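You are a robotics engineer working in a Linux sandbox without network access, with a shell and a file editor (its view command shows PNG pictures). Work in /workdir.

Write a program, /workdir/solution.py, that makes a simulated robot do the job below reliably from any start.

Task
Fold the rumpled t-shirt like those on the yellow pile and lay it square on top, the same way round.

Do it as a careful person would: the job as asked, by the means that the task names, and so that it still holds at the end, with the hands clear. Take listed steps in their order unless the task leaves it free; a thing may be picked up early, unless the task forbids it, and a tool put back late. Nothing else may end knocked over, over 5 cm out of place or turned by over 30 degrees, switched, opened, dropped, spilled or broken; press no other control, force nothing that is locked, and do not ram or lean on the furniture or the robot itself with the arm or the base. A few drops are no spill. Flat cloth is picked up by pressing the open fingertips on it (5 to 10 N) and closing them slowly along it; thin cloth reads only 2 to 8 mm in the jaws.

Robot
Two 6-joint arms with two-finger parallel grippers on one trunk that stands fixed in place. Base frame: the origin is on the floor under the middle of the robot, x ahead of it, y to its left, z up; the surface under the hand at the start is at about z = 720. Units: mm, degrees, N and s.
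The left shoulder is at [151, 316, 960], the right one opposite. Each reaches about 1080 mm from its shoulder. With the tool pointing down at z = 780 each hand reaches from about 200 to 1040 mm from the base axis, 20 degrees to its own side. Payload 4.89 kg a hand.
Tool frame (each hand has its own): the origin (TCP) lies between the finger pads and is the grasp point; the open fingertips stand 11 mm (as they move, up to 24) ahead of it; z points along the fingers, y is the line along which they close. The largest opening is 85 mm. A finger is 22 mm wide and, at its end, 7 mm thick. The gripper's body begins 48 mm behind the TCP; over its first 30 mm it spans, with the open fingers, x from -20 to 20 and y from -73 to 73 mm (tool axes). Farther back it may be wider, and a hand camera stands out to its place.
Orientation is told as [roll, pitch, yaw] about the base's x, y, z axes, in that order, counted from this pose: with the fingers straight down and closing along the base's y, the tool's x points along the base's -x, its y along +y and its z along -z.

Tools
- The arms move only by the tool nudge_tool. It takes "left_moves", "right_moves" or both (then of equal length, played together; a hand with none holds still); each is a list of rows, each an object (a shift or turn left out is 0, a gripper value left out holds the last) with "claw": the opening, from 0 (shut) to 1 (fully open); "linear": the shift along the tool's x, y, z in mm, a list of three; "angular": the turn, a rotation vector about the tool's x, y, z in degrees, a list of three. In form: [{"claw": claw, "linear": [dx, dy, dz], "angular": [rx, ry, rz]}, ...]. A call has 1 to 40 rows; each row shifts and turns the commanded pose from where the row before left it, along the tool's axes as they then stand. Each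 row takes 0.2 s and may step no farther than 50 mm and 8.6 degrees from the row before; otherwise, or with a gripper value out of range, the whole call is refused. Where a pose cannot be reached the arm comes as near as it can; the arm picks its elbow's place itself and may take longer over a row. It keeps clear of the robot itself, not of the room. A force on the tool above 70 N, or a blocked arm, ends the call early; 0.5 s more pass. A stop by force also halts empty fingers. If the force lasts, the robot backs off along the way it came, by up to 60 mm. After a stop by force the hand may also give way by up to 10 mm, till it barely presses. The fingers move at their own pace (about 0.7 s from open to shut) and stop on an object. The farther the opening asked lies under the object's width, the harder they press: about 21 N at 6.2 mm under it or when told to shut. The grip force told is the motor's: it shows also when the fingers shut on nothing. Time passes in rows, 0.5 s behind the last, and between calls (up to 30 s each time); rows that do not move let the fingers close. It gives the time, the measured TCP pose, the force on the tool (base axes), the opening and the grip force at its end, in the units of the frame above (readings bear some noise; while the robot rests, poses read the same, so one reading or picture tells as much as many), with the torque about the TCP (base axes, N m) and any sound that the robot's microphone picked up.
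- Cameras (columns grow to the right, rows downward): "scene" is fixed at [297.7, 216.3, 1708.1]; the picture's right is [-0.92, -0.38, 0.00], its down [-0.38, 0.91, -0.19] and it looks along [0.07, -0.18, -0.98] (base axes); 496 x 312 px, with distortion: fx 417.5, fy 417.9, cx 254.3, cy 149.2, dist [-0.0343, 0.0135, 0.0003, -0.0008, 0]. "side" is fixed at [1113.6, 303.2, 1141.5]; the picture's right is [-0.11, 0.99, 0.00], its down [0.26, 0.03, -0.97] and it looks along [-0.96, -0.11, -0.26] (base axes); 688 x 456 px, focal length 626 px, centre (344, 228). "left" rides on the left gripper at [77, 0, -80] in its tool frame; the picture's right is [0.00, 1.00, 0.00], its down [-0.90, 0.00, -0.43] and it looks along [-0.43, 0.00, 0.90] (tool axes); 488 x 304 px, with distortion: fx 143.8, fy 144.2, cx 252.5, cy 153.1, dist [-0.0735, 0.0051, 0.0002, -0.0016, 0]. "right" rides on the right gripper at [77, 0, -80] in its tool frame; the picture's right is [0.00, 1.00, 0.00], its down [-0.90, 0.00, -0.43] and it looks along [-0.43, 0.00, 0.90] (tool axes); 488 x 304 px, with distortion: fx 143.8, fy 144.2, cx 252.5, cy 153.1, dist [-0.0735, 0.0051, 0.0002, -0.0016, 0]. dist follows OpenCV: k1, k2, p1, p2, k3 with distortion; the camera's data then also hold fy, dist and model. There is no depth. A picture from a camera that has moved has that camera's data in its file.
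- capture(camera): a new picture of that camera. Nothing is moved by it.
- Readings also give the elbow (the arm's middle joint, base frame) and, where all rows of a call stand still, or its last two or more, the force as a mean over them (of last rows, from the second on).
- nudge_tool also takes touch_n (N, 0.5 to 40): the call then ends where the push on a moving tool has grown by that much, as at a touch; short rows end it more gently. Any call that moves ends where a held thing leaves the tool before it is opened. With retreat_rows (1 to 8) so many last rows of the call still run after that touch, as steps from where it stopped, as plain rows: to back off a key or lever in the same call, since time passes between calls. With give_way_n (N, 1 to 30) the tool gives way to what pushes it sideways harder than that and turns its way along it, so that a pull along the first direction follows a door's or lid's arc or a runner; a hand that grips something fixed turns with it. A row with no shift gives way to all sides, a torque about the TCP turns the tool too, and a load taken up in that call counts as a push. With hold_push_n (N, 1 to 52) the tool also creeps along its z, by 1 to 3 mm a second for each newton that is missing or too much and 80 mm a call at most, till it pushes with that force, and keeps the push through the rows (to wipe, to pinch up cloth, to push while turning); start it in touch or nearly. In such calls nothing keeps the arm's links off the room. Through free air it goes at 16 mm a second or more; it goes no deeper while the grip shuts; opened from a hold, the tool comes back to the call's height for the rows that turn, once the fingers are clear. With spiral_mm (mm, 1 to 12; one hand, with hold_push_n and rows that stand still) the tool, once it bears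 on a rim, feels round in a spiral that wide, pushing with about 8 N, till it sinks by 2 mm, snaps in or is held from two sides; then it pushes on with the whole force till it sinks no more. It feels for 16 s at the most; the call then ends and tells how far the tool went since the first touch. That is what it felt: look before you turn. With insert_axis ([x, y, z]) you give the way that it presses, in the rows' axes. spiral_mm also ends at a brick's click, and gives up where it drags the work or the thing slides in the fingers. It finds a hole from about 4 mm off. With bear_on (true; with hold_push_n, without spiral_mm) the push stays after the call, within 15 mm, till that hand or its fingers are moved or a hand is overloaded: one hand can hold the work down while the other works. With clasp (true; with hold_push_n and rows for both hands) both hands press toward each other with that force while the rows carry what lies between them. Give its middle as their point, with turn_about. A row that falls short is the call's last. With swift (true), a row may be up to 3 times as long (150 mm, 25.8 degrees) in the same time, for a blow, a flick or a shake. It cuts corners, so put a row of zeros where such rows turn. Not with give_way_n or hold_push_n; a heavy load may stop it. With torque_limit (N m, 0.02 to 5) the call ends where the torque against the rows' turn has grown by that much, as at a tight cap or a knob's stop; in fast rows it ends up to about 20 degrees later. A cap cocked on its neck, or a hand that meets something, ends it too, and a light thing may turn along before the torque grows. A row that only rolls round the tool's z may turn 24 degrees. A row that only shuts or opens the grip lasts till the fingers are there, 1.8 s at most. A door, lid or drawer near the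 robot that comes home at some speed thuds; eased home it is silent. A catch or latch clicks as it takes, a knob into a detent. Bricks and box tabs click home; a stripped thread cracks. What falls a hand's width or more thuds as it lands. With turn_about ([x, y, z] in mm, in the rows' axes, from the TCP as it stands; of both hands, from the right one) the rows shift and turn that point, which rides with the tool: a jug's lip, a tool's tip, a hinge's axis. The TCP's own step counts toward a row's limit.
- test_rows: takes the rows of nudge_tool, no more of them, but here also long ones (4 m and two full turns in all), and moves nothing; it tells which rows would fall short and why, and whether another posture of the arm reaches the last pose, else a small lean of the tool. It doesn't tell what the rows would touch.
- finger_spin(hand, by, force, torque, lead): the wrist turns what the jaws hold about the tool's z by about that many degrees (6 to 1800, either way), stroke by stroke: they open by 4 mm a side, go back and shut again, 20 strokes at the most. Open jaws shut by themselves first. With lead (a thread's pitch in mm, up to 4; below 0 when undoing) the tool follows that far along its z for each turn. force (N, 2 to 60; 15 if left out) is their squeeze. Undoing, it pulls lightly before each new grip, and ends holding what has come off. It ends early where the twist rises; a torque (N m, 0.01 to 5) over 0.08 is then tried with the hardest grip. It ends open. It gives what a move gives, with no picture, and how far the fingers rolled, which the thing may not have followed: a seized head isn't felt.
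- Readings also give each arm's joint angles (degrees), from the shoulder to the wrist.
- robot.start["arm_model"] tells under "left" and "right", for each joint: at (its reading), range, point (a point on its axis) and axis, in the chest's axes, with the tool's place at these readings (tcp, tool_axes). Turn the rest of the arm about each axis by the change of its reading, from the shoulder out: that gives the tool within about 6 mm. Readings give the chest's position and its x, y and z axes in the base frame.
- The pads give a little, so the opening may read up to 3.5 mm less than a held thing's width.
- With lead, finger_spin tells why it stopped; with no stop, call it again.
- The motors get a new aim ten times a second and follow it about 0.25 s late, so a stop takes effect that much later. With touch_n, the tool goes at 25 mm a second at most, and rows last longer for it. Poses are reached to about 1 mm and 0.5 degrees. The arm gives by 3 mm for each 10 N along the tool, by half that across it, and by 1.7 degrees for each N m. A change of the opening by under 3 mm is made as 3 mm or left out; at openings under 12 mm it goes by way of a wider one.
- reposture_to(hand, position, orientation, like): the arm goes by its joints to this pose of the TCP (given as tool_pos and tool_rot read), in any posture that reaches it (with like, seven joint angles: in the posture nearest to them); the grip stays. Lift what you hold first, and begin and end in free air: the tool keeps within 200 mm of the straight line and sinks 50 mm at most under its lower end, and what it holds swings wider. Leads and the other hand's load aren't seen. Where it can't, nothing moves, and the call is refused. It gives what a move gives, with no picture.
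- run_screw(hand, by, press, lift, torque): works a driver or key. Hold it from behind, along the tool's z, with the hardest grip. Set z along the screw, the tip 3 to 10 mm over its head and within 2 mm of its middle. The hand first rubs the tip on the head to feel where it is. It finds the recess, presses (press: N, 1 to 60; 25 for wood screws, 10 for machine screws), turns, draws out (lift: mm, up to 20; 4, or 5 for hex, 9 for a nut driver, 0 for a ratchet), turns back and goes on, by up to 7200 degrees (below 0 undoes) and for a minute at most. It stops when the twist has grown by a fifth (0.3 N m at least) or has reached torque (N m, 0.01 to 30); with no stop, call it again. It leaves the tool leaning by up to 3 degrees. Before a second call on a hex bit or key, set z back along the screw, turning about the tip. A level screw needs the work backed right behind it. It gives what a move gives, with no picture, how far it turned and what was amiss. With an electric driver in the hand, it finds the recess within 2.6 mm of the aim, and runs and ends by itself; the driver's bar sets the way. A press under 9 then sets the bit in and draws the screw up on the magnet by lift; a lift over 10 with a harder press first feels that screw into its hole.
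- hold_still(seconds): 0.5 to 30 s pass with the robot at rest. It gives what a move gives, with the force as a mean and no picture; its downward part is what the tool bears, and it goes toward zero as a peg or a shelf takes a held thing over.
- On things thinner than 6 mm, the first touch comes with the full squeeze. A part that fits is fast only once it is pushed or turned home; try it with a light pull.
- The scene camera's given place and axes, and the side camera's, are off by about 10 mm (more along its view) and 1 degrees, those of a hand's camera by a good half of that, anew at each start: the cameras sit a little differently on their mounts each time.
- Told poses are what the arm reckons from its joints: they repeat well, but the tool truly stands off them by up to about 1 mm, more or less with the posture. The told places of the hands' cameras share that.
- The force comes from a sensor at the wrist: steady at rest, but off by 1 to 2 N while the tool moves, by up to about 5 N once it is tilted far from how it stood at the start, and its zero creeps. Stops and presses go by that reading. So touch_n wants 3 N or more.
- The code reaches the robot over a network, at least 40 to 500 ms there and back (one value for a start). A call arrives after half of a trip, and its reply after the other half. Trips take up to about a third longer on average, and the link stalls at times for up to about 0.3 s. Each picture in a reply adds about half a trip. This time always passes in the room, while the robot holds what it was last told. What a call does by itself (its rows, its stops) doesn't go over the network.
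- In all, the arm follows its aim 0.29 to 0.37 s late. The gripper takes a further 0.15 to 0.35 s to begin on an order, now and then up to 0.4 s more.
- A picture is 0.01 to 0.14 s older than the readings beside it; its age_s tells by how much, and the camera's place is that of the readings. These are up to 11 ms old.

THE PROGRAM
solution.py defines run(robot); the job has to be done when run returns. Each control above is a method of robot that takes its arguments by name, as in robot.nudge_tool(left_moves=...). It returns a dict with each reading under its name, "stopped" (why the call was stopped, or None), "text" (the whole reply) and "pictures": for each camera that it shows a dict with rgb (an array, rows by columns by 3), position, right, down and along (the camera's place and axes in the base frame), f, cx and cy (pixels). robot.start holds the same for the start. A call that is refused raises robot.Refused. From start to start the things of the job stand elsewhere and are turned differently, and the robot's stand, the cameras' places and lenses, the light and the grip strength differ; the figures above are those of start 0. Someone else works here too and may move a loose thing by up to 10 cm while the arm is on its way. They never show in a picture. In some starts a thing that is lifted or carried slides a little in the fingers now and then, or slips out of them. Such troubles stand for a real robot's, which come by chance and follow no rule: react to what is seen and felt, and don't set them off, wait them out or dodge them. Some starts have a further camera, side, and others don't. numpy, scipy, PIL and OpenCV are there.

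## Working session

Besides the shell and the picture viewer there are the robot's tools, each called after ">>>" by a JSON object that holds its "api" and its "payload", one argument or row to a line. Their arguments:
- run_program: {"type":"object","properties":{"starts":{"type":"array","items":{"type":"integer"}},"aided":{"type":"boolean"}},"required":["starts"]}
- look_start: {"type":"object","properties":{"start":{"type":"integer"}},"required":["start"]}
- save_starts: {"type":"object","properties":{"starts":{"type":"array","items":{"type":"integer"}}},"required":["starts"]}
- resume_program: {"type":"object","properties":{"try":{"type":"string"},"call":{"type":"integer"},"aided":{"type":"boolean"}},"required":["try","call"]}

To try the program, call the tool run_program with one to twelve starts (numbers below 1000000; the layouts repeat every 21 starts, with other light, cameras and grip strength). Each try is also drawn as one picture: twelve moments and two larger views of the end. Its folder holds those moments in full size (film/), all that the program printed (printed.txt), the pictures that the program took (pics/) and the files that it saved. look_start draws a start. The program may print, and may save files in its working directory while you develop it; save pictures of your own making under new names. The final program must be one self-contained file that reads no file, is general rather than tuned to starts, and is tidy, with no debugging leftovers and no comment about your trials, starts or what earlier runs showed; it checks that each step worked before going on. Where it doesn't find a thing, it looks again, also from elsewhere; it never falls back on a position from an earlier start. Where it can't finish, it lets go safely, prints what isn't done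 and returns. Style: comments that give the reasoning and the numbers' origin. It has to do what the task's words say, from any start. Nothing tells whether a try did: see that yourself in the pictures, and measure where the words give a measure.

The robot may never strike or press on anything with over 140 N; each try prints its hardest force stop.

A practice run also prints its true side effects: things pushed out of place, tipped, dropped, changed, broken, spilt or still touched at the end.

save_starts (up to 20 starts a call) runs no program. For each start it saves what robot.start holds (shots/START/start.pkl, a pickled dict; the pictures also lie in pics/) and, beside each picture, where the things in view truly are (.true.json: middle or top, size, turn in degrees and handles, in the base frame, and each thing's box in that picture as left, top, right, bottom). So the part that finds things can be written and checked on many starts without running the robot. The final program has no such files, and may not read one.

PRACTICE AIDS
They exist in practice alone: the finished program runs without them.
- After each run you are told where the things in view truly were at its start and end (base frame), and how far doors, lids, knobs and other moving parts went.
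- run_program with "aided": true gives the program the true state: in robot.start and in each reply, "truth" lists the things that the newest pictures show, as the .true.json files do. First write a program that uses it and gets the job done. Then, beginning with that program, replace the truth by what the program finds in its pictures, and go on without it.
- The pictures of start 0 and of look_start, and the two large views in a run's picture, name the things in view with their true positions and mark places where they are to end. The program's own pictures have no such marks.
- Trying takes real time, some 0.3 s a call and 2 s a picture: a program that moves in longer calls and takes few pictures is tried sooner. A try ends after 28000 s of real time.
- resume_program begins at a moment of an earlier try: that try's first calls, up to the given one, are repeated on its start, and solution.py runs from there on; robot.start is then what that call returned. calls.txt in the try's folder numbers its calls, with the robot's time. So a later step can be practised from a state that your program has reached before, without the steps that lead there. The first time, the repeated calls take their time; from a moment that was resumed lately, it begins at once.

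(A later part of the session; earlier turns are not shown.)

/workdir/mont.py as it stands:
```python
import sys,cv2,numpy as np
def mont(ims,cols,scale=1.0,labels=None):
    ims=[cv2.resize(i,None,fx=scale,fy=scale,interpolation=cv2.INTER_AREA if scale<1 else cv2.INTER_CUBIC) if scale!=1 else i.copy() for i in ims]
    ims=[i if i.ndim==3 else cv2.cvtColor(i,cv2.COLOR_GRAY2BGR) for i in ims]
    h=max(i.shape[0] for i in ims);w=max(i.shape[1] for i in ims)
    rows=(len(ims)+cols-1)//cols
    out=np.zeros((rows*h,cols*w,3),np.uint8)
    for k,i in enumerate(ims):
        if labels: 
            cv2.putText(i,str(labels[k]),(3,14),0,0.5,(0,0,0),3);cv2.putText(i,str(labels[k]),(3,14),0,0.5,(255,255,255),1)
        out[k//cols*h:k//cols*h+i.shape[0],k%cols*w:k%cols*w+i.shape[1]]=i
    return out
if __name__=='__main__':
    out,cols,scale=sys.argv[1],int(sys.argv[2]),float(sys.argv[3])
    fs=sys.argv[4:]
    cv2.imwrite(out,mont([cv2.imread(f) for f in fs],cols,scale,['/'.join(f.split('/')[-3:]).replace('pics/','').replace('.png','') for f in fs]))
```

View /workdir/tmp/a.png

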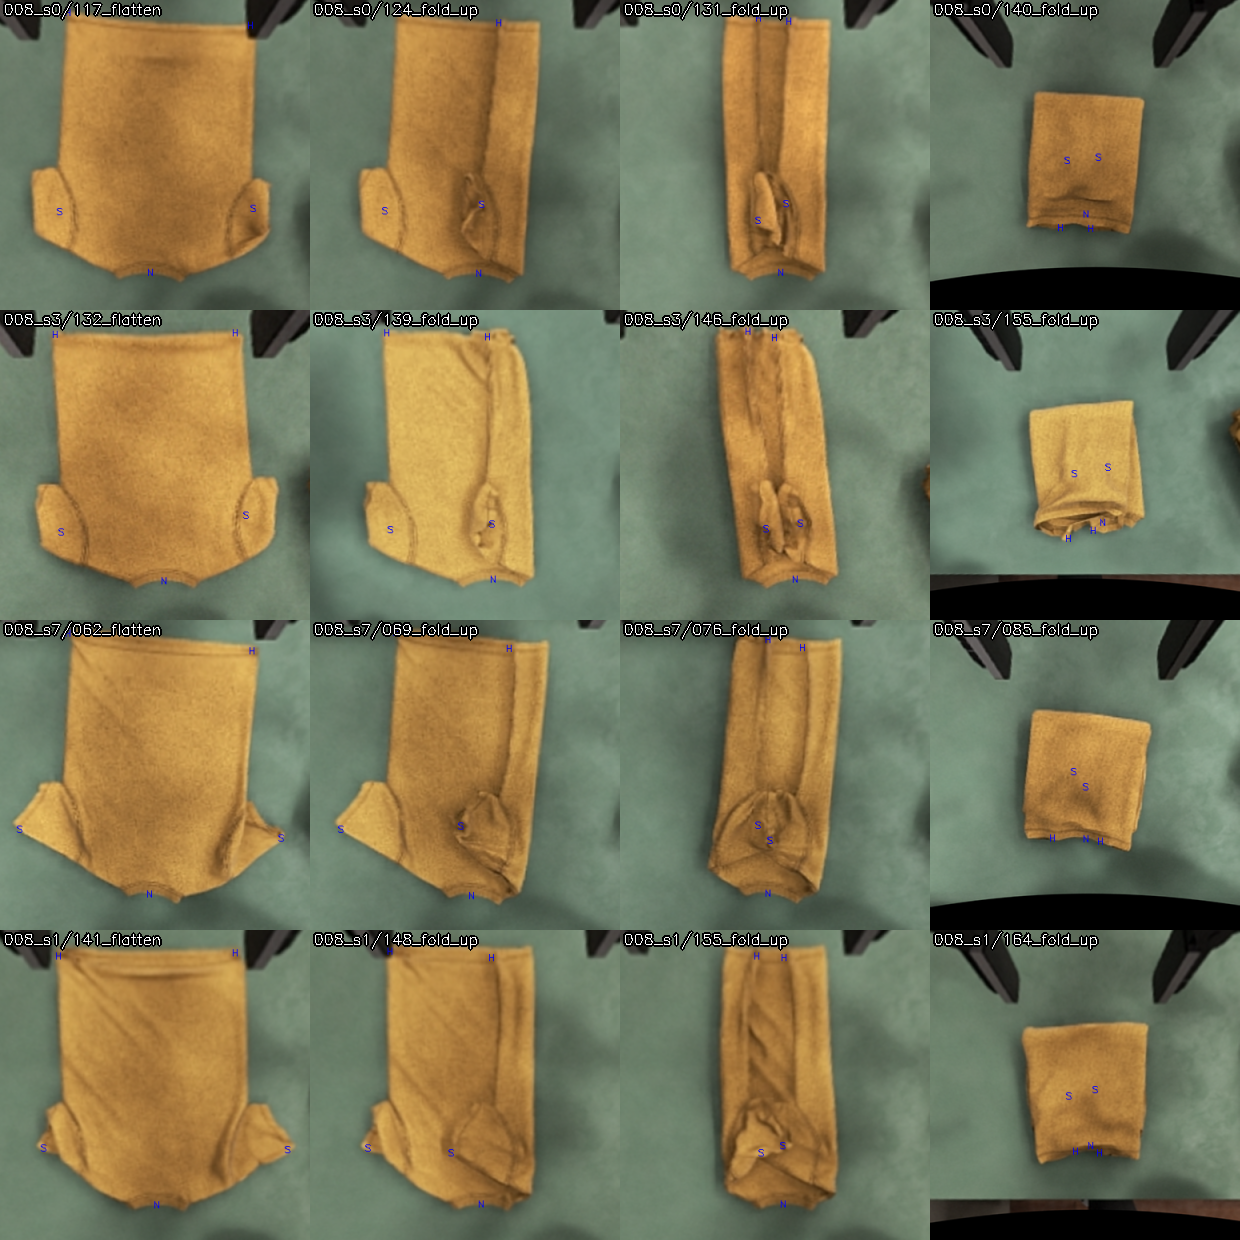

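View /workdir/tmp/b.png

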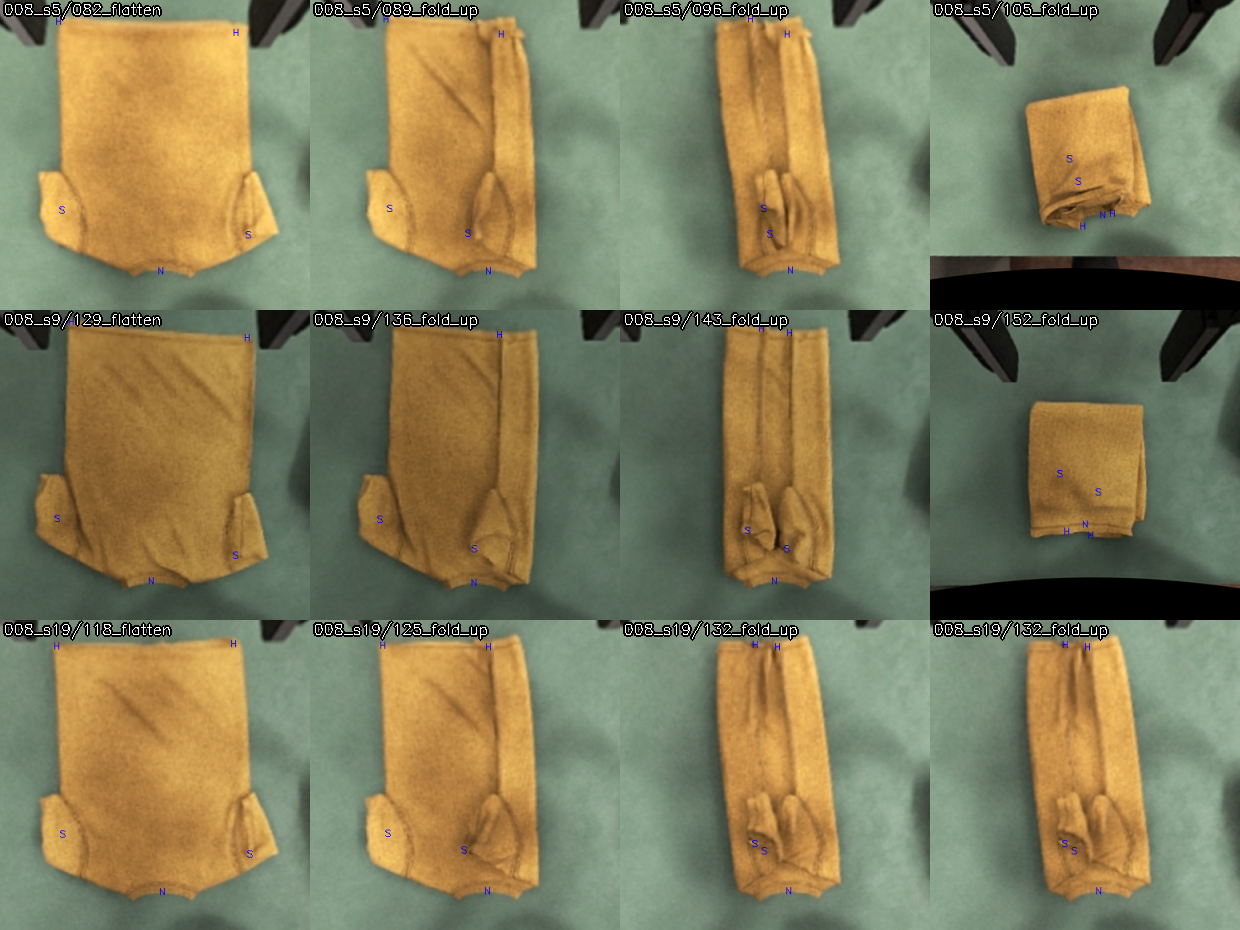

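View /workdir/tmp/c.png

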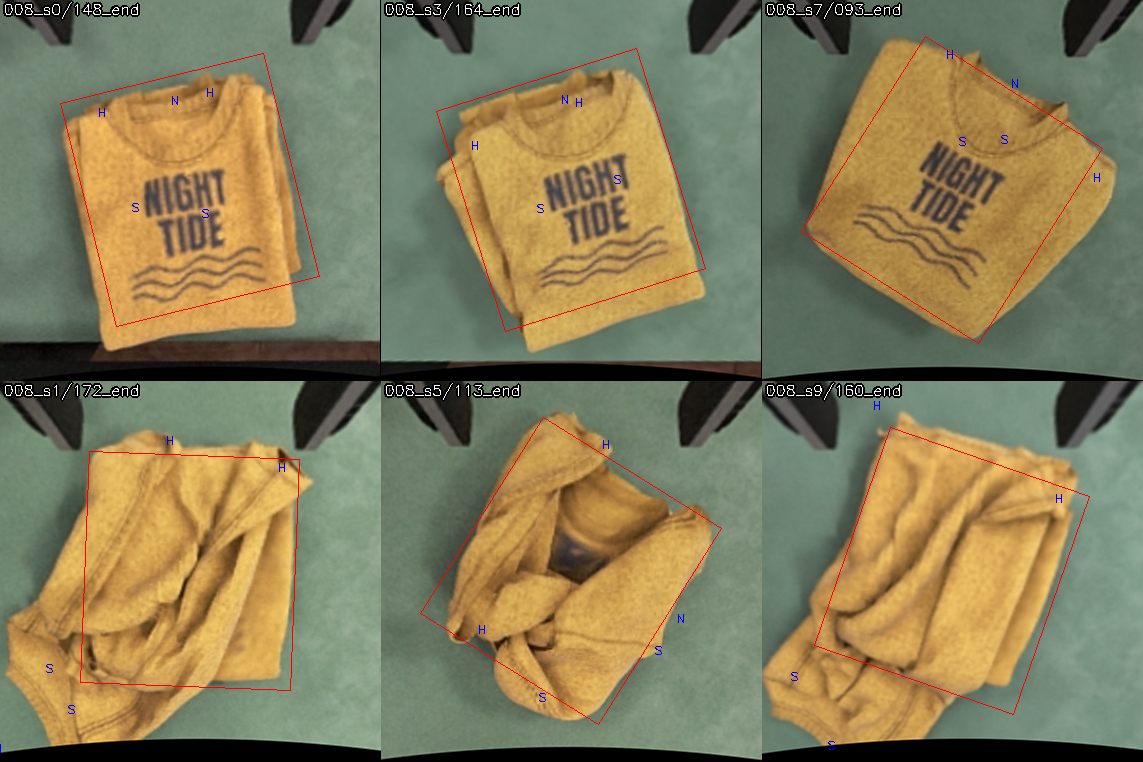

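```bash
cd /workdir && python3 v.py tmp/a.png 3 1.1 raw runs/008_start{0,3,7}/look_*oblique*; grep -A12 "LOOK left fold_up" runs/008_start7/log.txt | tail -14 | cut -c1-200; echo; tail -22 runs/008_start0/log.txt | head -12| cut -c1-220; echo; grep -B3 -A3 "#161" runs/008_start3/log.txt | cut -c1-260; echo; grep -B9 -A2 "^#70 " runs/008_start14/log.txt | cut -c1-220; echo;  grep -B9 -A2 "^#92 " runs/008_start1/log.txt | cut -c1-220; echo; grep -B3 -A2 "^#48 \|^#65 " runs/008_start2/log.txt | cut -c1-260; ls runs/008_start7/film
```

```text
#84 view_over.travel.move[3] t=241.5 w=1660  l:[489,69,958][0,10,0] o84.8 F[0,0,0] r:[380,-440,1084][0,0,0] o85.1 F[0,0,0]
#85 LOOK left fold_up [[311,131,724],[305,41,724],[435,91,735],[406,68,732],[309,69,722]] 0.27 761.0
  <assign> (61, {'left': ('[533,148,724]', -96, '[417,-233,786]'), 'right': ('[513,-30,724]', 84, '[321,-384,786]')})
#86 pinch.travel.move[13] t=245.4 w=1664  l:[534,147,848][0,0,-96] o28.1 F[0,0,0] r:[513,-31,846][0,1,84] o28.1 F[1,0,0]
#87 take.pinch.move[3] t=246.8 w=1672  l:[533,148,751][0,0,-96] o28.4 F[-1,0,10] r:[514,-30,751][0,0,84] o28.4 F[-1,-1,8]
#88 stack.take.pinch[8] t=254.9 w=1793  l:[532,148,752][0,0,-97] o6.3 F[0,-1,8] r:[513,-30,752][0,-1,84] o5.6 F[-1,-1,7]
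#89 stack.move[24] t=260.5 w=1846  l:[616,-354,1037][24,-9,-124] o4.0 F[1,1,-2] r:[525,-513,1042][0,0,58] o2.6 F[0,1,0]
#90 stack.move[17] t=264.7 w=1900  l:[418,-234,812][1,0,-122] o4.3 F[0,0,8] r:[326,-383,813][4,4,58] o2.6 F[0,-2,11]
#91 stack.release.move[9] t=268.6 w=1956  l:[391,-217,877][0,0,-123] o24.1 F[0,0,-1] r:[294,-367,877][0,0,58] o23.8 F[0,0,0]
#92 view_over.travel.move[18] t=273.0 w=1962  l:[378,439,1085][0,0,0] o85.1 F[0,0,-1] r:[517,-364,957][0,10,0] o85.1 F[0,0,0]
#93 LOOK right end [[590,-360,789],[467,-507,772],[505,-415,787],[503,-373,800],[561,-425,781]] 0.32 818.0
PILE [('[456,-363,772]', -121.0), ('[454,-358,751]', -120.0), ('[457,-366,730]', -123.0)]
#94 travel.move[6] t=275.2 w=1964  r:[474,-116,848][-45,0,0] o85.1 F[1,-2,1]
#95 LOOK right oblique [[590,-360,789],[467,-507,772],[505,-415,787],[503,-373,800],[561,-425,781]] 0.32 818.0

#133 take.pinch.move[3] t=426.1 w=2784  l:[779,159,748][0,0,-91] o40.0 F[1,0,1] r:[770,15,747][0,0,89] o40.0 F[1,0,1]
#134 fold.take.pinch[8] t=435.3 w=2857  l:[779,159,748][0,0,-91] o6.7 F[-1,1,8] r:[770,16,748][0,0,89] o8.0 F[0,0,7]
#135 fold_up.fold.move[20] t=440.1 w=2900  l:[339,170,752][0,0,-92] o6.1 F[1,0,3] r:[341,26,752][0,0,89] o8.0 F[1,0,7]
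#136 fold.release.move[9] t=443.6 w=2932  l:[308,169,822][0,0,-91] o24.0 F[1,0,0] r:[310,24,821][0,0,89] o24.0 F[0,0,-1]
#137 view_over.travel.move[15] t=447.5 w=2936  l:[616,87,957][0,10,0] o85.1 F[1,0,0] r:[383,-440,1082][0,0,0] o84.8 F[-1,0,0]
#138 LOOK left fold_up [[288,135,722],[287,78,722],[420,63,736],[414,121,729],[314,86,722]] 0.26 760.0
#139 view_over.travel.move[3] t=449.3 w=2938  l:[495,85,957][0,10,0] o85.1 F[1,0,0] r:[380,-440,1084][0,0,0] o84.8 F[0,1,0]
#140 LOOK left fold_up [[288,135,722],[287,78,722],[420,63,736],[414,121,729],[314,86,722]] 0.26 760.0
  <assign> (9, {'left': ('[522,162,724]', -94, '[241,-275,786]'), 'right': ('[512,1,724]', 86, '[279,-432,786]')})
#141 pinch.travel.move[12] t=452.9 w=2942  l:[522,162,848][0,0,-94] o39.7 F[0,0,0] r:[510,1,848][0,0,86] o39.7 F[0,0,0]
#142 take.pinch.move[3] t=454.3 w=2946  l:[523,163,750][0,0,-94] o40.0 F[1,0,4] r:[513,2,750][0,0,86] o40.0 F[0,-1,6]
#143 stack.take.pinch[8] t=458.3 w=2996  l:[523,162,751][0,0,-94] o7.2 F[-1,0,7] r:[514,2,753][0,-1,86] o8.8 F[1,1,8]

#158 stack.take.pinch[8] t=475.9 w=3284  l:[520,68,752][0,-1,-84] o6.0 F[0,-1,8] r:[534,-80,752][0,0,96] o8.1 F[-1,2,8]
#159 stack.move[20] t=480.6 w=3313  l:[559,-290,1033][2,-5,-73] o6.0 F[1,0,0] r:[603,-433,1036][0,0,107] o7.2 F[0,0,-1]
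#160 stack.move[17] t=484.8 w=3341  l:[333,-363,814][0,0,-72] o6.0 F[1,0,13] r:[377,-505,813][0,0,108] o7.2 F[0,0,13]
#161 stack.release.move[9] t=487.5 w=3382  l:[317,-365,806][0,0,-73] o25.6 F[0,-1,8] r:[359,-510,806][0,0,107] o24.8 F[0,0,7]
    !! ['left hand out of reach, approached as far as the arm can: row 6 (row 6: the arm would meet the other arm; short by 4.0 mm and 0.0 degrees)']
  <move> SETBACK out of reach
#162 recover.release.move[6] t=491.2 w=3407  l:[317,-364,842][0,0,-73] o69.9 F[0,0,-1] r:[358,-509,844][0,0,107] o70.9 F[0,0,0]

  <assign> (123, {'left': ('[771,263,724]', -88, '[380,-208,724]'), 'right': ('[783,-57,724]', -88, '[700,-208,724]')})
#63 pinch.travel.move[14] t=170.5 w=1285  l:[770,263,848][0,0,-88] o28.1 F[0,0,0] r:[783,-58,847][0,0,-88] o27.6 F[0,0,0]
#64 take.pinch.move[3] t=171.8 w=1289  l:[770,263,748][0,0,-88] o28.1 F[0,0,0] r:[783,-57,748][0,0,-88] o27.6 F[1,-1,0]
#65 relay.take.pinch[8] t=179.8 w=1358  l:[770,263,746][0,0,-88] o3.1 F[-1,0,7] r:[783,-57,746][0,0,-88] o3.1 F[-1,0,6]
#66 lay_by_hem.relay.move[21] t=184.8 w=1401  l:[381,297,1220][0,0,0] o3.1 F[0,0,0] r:[684,286,1213][34,-27,-8] o3.1 F[1,0,0]
#67 relay.tauten.move[1] t=186.7 w=1415 stopped in row 1 (right hand): the force on the tool changed l:[364,297,1223][0,0,0] o2.9 F[3,0,0] r:[703,286,1216][36,-28,-9] o3.1 F[-1,0,0]
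#68 relay.tauten.move[1] t=187.7 w=1420  l:[370,296,1223][0,0,0] o2.9 F[1,0,0] r:[698,285,1216][36,-28,-9] o3.1 F[0,1,0]
  <tauten> 350
#69 relay.lay.move[16] t=191.7 w=1455  l:[367,-206,749][0,0,0] o2.9 F[1,0,2] r:[695,-219,749][34,-25,-8] o3.1 F[0,7,22]
#70 lay.release.move[9] t=194.5 w=1481 stopped in row 9 (right hand): the force on the tool passed  l:[370,-238,815][0,0,0] o24.0 F[0,0,0] r:[702,-248,814][36,-29,-10] o24.5 F[3,4,4]
    !! ['the right forearm leant on something, up to 93 N', 'hardest press of base, trunk or arm so far: 85 N']
  <move> SETBACK stopped in row 9 (right hand): the force on the tool passed its limit at 98 N (the readings are from after the stop); the commanded pose is now the measured one

  <assign> (138, {'left': ('[775,259,724]', -89, '[375,-137,724]'), 'right': ('[783,-71,724]', -89, '[705,-138,724]')})
  <assign> (138, {'left': ('[775,259,724]', -89, '[375,-137,724]'), 'right': ('[783,-71,724]', -89, '[705,-138,724]')})
#86 pinch.travel.move[14] t=249.4 w=2025  l:[773,259,846][0,0,-88] o40.5 F[0,0,0] r:[782,-72,845][0,0,-89] o40.0 F[0,0,0]
#87 take.pinch.move[3] t=250.7 w=2028  l:[776,259,748][0,0,-88] o40.5 F[0,0,0] r:[783,-71,749][0,0,-88] o40.0 F[0,0,0]
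#88 relay.take.pinch[8] t=260.1 w=2097  l:[775,259,748][0,0,-88] o7.1 F[-1,0,6] r:[784,-71,746][0,0,-88] o2.8 F[-1,1,7]
#89 lay_by_hem.relay.move[21] t=265.1 w=2136  l:[380,368,1221][0,0,0] o3.7 F[0,0,-1] r:[690,354,1206][48,-32,-14] o2.8 F[-1,-1,0]
#90 relay.tauten.move[1] t=267.1 w=2146 stopped in row 1 (left hand): the force on the tool changed  l:[359,368,1224][0,0,0] o3.7 F[2,0,-1] r:[708,352,1212][52,-33,-16] o2.8 F[-3,-1,0]
#91 relay.tauten.move[1] t=268.1 w=2151  l:[364,367,1224][0,0,0] o3.7 F[1,0,0] r:[702,352,1211][52,-34,-16] o2.8 F[-2,-1,1]
  <tauten> 362
#92 relay.lay.move[16] t=271.8 w=2180 stopped in row 16 (right hand): the arm was blocked; the com l:[366,-79,809][0,0,0] o3.7 F[0,3,0] r:[699,-92,800][52,-34,-16] o2.8 F[-1,0,1]
    !! ['the right forearm leant on something, up to 58 N']
  <move> SETBACK stopped in row 16 (right hand): the arm was blocked; the commanded pose is now the measured one

#46 lay_by_diagonal.tauten.move[2] t=116.8 w=1095 stopped in row 2 (left hand): the force on the tool changed  l:[419,399,1094][0,0,-90] o2.4 F[0,-2,0] r:[318,-175,1093][0,0,90] o5.2 F[0,2,-1]
#47 lay_by_diagonal.tauten.move[1] t=117.8 w=1106  l:[418,393,1094][0,0,-90] o2.4 F[0,-1,-1] r:[320,-169,1093][0,0,90] o5.2 F[0,1,0]
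  <tauten> 583
#48 lay_by_diagonal.lay.move[11] t=120.6 w=1147 stopped in row 11 (right hand): the force on the tool passed l:[689,346,803][0,0,-90] o2.4 F[-1,-1,1] r:[589,-216,804][1,0,90] o5.2 F[0,0,0]
  <move> SETBACK stopped in row 11 (right hand): the force on the tool passed its limit at 70 N (the readings are from after the stop); the commanded pose is now the measured one
#49 recover.release.move[6] t=123.6 w=1167  l:[688,347,843][0,0,-90] o70.7 F[0,0,0] r:[589,-216,844][1,0,90] o70.3 F[-1,0,0]
--
#62 pinch.travel.move[11] t=160.7 w=1408  l:[405,208,848][0,0,87] o39.9 F[0,0,0] r:[387,-101,848][0,0,87] o39.5 F[-1,0,0]
#63 take.pinch.move[3] t=162.0 w=1412  l:[405,208,747][0,0,87] o39.9 F[0,0,0] r:[391,-100,748][0,0,87] o39.5 F[0,0,0]
#64 relay.take.pinch[8] t=170.6 w=1496  l:[406,208,746][0,0,87] o4.5 F[1,-1,8] r:[391,-100,746][0,0,87] o4.9 F[1,0,8]
#65 lay_by_hem.relay.move[20] t=175.4 w=1541  l:[683,370,1216][0,0,5] o3.8 F[0,0,0] r:[386,341,1216][17,-8,3] o2.8 F[1,0,0]
    !! ['left hand out of reach, approached as far as the arm can: row 20 (row 20: the arm would meet the other arm; short by 10.0 mm and 5.0 degrees)', 'right hand out of reach, approached as far as the arm can: row 20 (row 20: the arm would meet the other ar
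  <move> SETBACK out of reach
00_0s.png
01_20s.png
02_32s.png
03_63s.png
04_90s.png
05_102s.png
06_128s.png
07_151s.png
08_180s.png
09_219s.png
10_245s.png
11_275s.png
```

View /workdir/tmp/a.png

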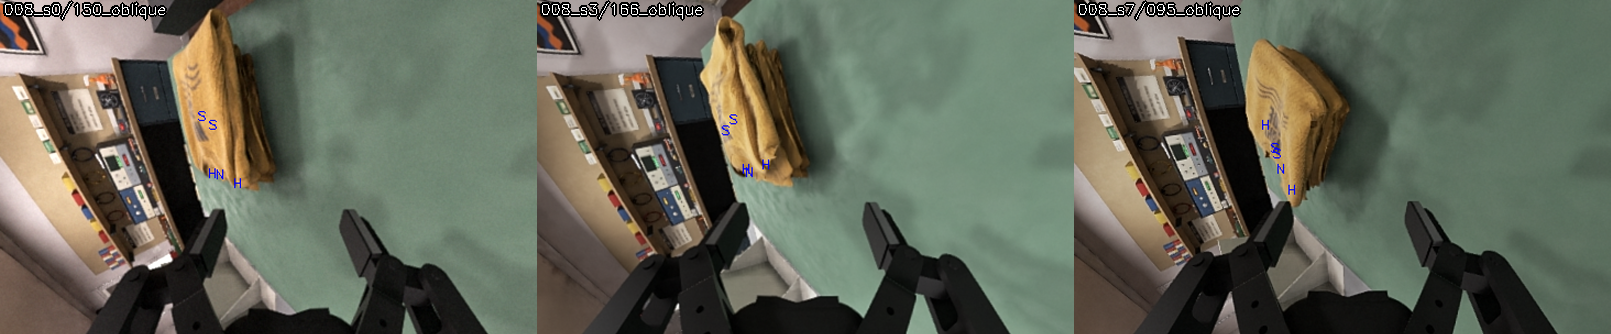

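```bash
cd /workdir && python3 v.py tmp/a.png 6 0.55 o $(ls runs/008_start3/look_*take_lowest* | head -6) $(ls runs/008_start9/look_*take_lowest* | head -6) $(ls runs/008_start0/look_*take_lowest* | head -6) $(ls runs/008_start0/look_*flatten* | tail -n +2| head -6); grep -h "assign" runs/008_start2/log.txt | sed -n 6,9p | cut -c1-200; grep -h "<hem> (" runs/008_start{1,5,14,9,7,19,3}/log.txt | grep "spread', False\|spread', np.False" | sed 's/np.float64//;s/np\.//g' | cut -c1-120; grep -B12 "^#47 \|^#65 " runs/008_start0/log.txt | cut -c1-200 | grep -v "assign\|place"; grep -A1 "^#144 \|^#145 " runs/008_start0/log.txt | cut -c1-220
```

```text
  <assign> (174, {'right': ('[617,-176,724]', -64, '[727,-174,724]'), 'left': ('[428,207,724]', -64, '[728,254,724]')})
  <assign> (-87, {'right': ('[390,-100,724]', -93, '[780,143,724]'), 'left': ('[405,208,724]', -93, '[700,-155,724]')})
  <assign> (15, {'right': ('[390,-100,724]', 87, '[386,-138,724]'), 'left': ('[405,208,724]', 87, '[694,-138,724]')})
  <assign> (15, {'right': ('[390,-100,724]', 87, '[386,-138,724]'), 'left': ('[405,208,724]', 87, '[694,-138,724]')})
  <hem> ('[427,36]', (-7.5), 'spread', False_, 'up', True, 'ink', 0.0, 'area', 123756.0)
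  <hem> ('[427,-3]', (2.5), 'spread', False_, 'up', True, 'ink', 0.0, 'area', 125100.0)
  <hem> ('[392,-21]', (2.7), 'spread', False_, 'up', True, 'ink', 0.0, 'area', 128024.0)
  <hem> ('[405,36]', (-0.3), 'spread', False_, 'up', True, 'ink', 8.0, 'area', 128784.0)
  <hem> ('[414,33]', (1.0), 'spread', False_, 'up', True, 'ink', 4.0, 'area', 123812.0)
  <hem> ('[388,-9]', (3.2), 'spread', False_, 'up', True, 'ink', 0.0, 'area', 127992.0)
  <hem> ('[754,7]', (177.9), 'spread', False_, 'up', False_, 'ink', 0.0, 'area', 169420.0)
  <hem> ('[390,10]', (-2.1), 'spread', False_, 'up', True, 'ink', 0.0, 'area', 128768.0)
  <hem> ('[389,-8]', (-1.3), 'spread', False_, 'up', True, 'ink', 0.0, 'area', 127536.0)
  <hem> ('[390,6]', (-2.4), 'spread', False_, 'up', True, 'ink', 0.0, 'area', 128396.0)
  <hem> ('[795,21]', (-180.1), 'spread', False_, 'up', True, 'ink', 3876.0, 'area', 165616.0)
#42 LOOK left flatten [[467,54,735],[683,306,725],[407,147,729],[701,-277,733],[493,-123,722]] 0.57 745.0
  <hem> None
  <sleeves> [[411,145],[687,-256]]
#43 pinch.travel.move[10] t=106.8 w=755  l:[411,146,849][0,0,-55] o42.4 F[0,0,0] r:[687,-257,847][0,0,-55] o41.9 F[0,1,-1]
#44 take.pinch.move[3] t=108.1 w=759  l:[410,145,747][0,0,-56] o42.4 F[0,0,0] r:[688,-256,748][0,0,-55] o41.9 F[0,1,0]
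#45 relay.take.pinch[8] t=118.5 w=854  l:[412,145,746][0,0,-56] o3.2 F[2,0,7] r:[688,-256,744][0,0,-56] o7.2 F[-1,0,7]
#46 lay_by_sleeves.relay.move[15] t=123.2 w=905  l:[310,260,1127][0,0,-90] o3.2 F[0,0,-1] r:[306,-219,1125][0,0,-90] o6.7 F[0,1,0]
#47 relay.tauten.move[1] t=125.5 w=929 stopped in row 1 (right hand): the held thing left the tool; l:[307,302,1129][0,0,-90] o3.2 F[0,0,0] r:[307,-262,1129][0,0,-90] o0.0 F[0,0,0]
--
#58 lay.release.move[9] t=163.5 w=1250  l:[704,315,819][0,0,-90] o24.3 F[0,0,-1] r:[706,-275,819][0,0,90] o23.7 F[0,1,-1]
#59 view_over.travel.move[15] t=167.3 w=1258  l:[597,20,1108][0,10,0] o85.1 F[1,0,0] r:[380,-440,1083][0,0,0] o84.8 F[0,1,1]
#60 LOOK left flatten [[684,-296,723],[496,-22,726],[657,246,747],[413,-105,725],[529,158,722]] 0.53 767.0
  <hem> None
  <sleeves> [[429,-101],[682,247]]
#61 pinch.travel.move[10] t=171.6 w=1263  l:[681,247,848][0,0,54] o41.9 F[1,0,0] r:[430,-100,849][0,0,54] o41.6 F[0,1,0]
#62 take.pinch.move[3] t=173.0 w=1268  l:[683,247,750][0,0,54] o42.4 F[0,0,7] r:[428,-101,749][0,0,54] o41.6 F[1,0,0]
#63 relay.take.pinch[8] t=181.0 w=1350  l:[683,247,750][0,0,54] o5.6 F[2,1,7] r:[430,-101,746][0,0,54] o3.5 F[1,0,7]
#64 lay_by_sleeves.relay.move[15] t=185.9 w=1397  l:[310,234,1129][0,0,90] o4.5 F[0,0,-1] r:[308,-194,1127][0,0,90] o3.5 F[0,1,-1]
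#65 relay.tauten.move[2] t=189.0 w=1426 stopped in row 2 (left hand): the held thing left the tool;  l:[308,295,1130][0,0,90] o0.0 F[0,0,0] r:[307,-254,1128][0,0,90] o3.5 F[0,2,0]
#144 stack.move[20] t=463.4 w=3053  l:[484,-216,1051][0,0,-76] o6.4 F[0,0,0] r:[524,-371,1055][0,0,104] o7.2 F[0,1,-1]
#145 stack.move[19] t=466.9 w=3086 stopped in row 15 (left hand): the arm was blocked (arm near l:[288,-263,918][0,0,-76] o6.4 F[0,-1,0] r:[326,-420,918][0,0,104] o7.2 F[0,1,-1]
    !! ['left hand out of reach, approached as far as the arm can: row 15 (row 15: the arm would meet the other arm; short by 11.0 mm and 0.0 degrees)', 'right hand out of reach, approached as far as the arm can: row 15 
```

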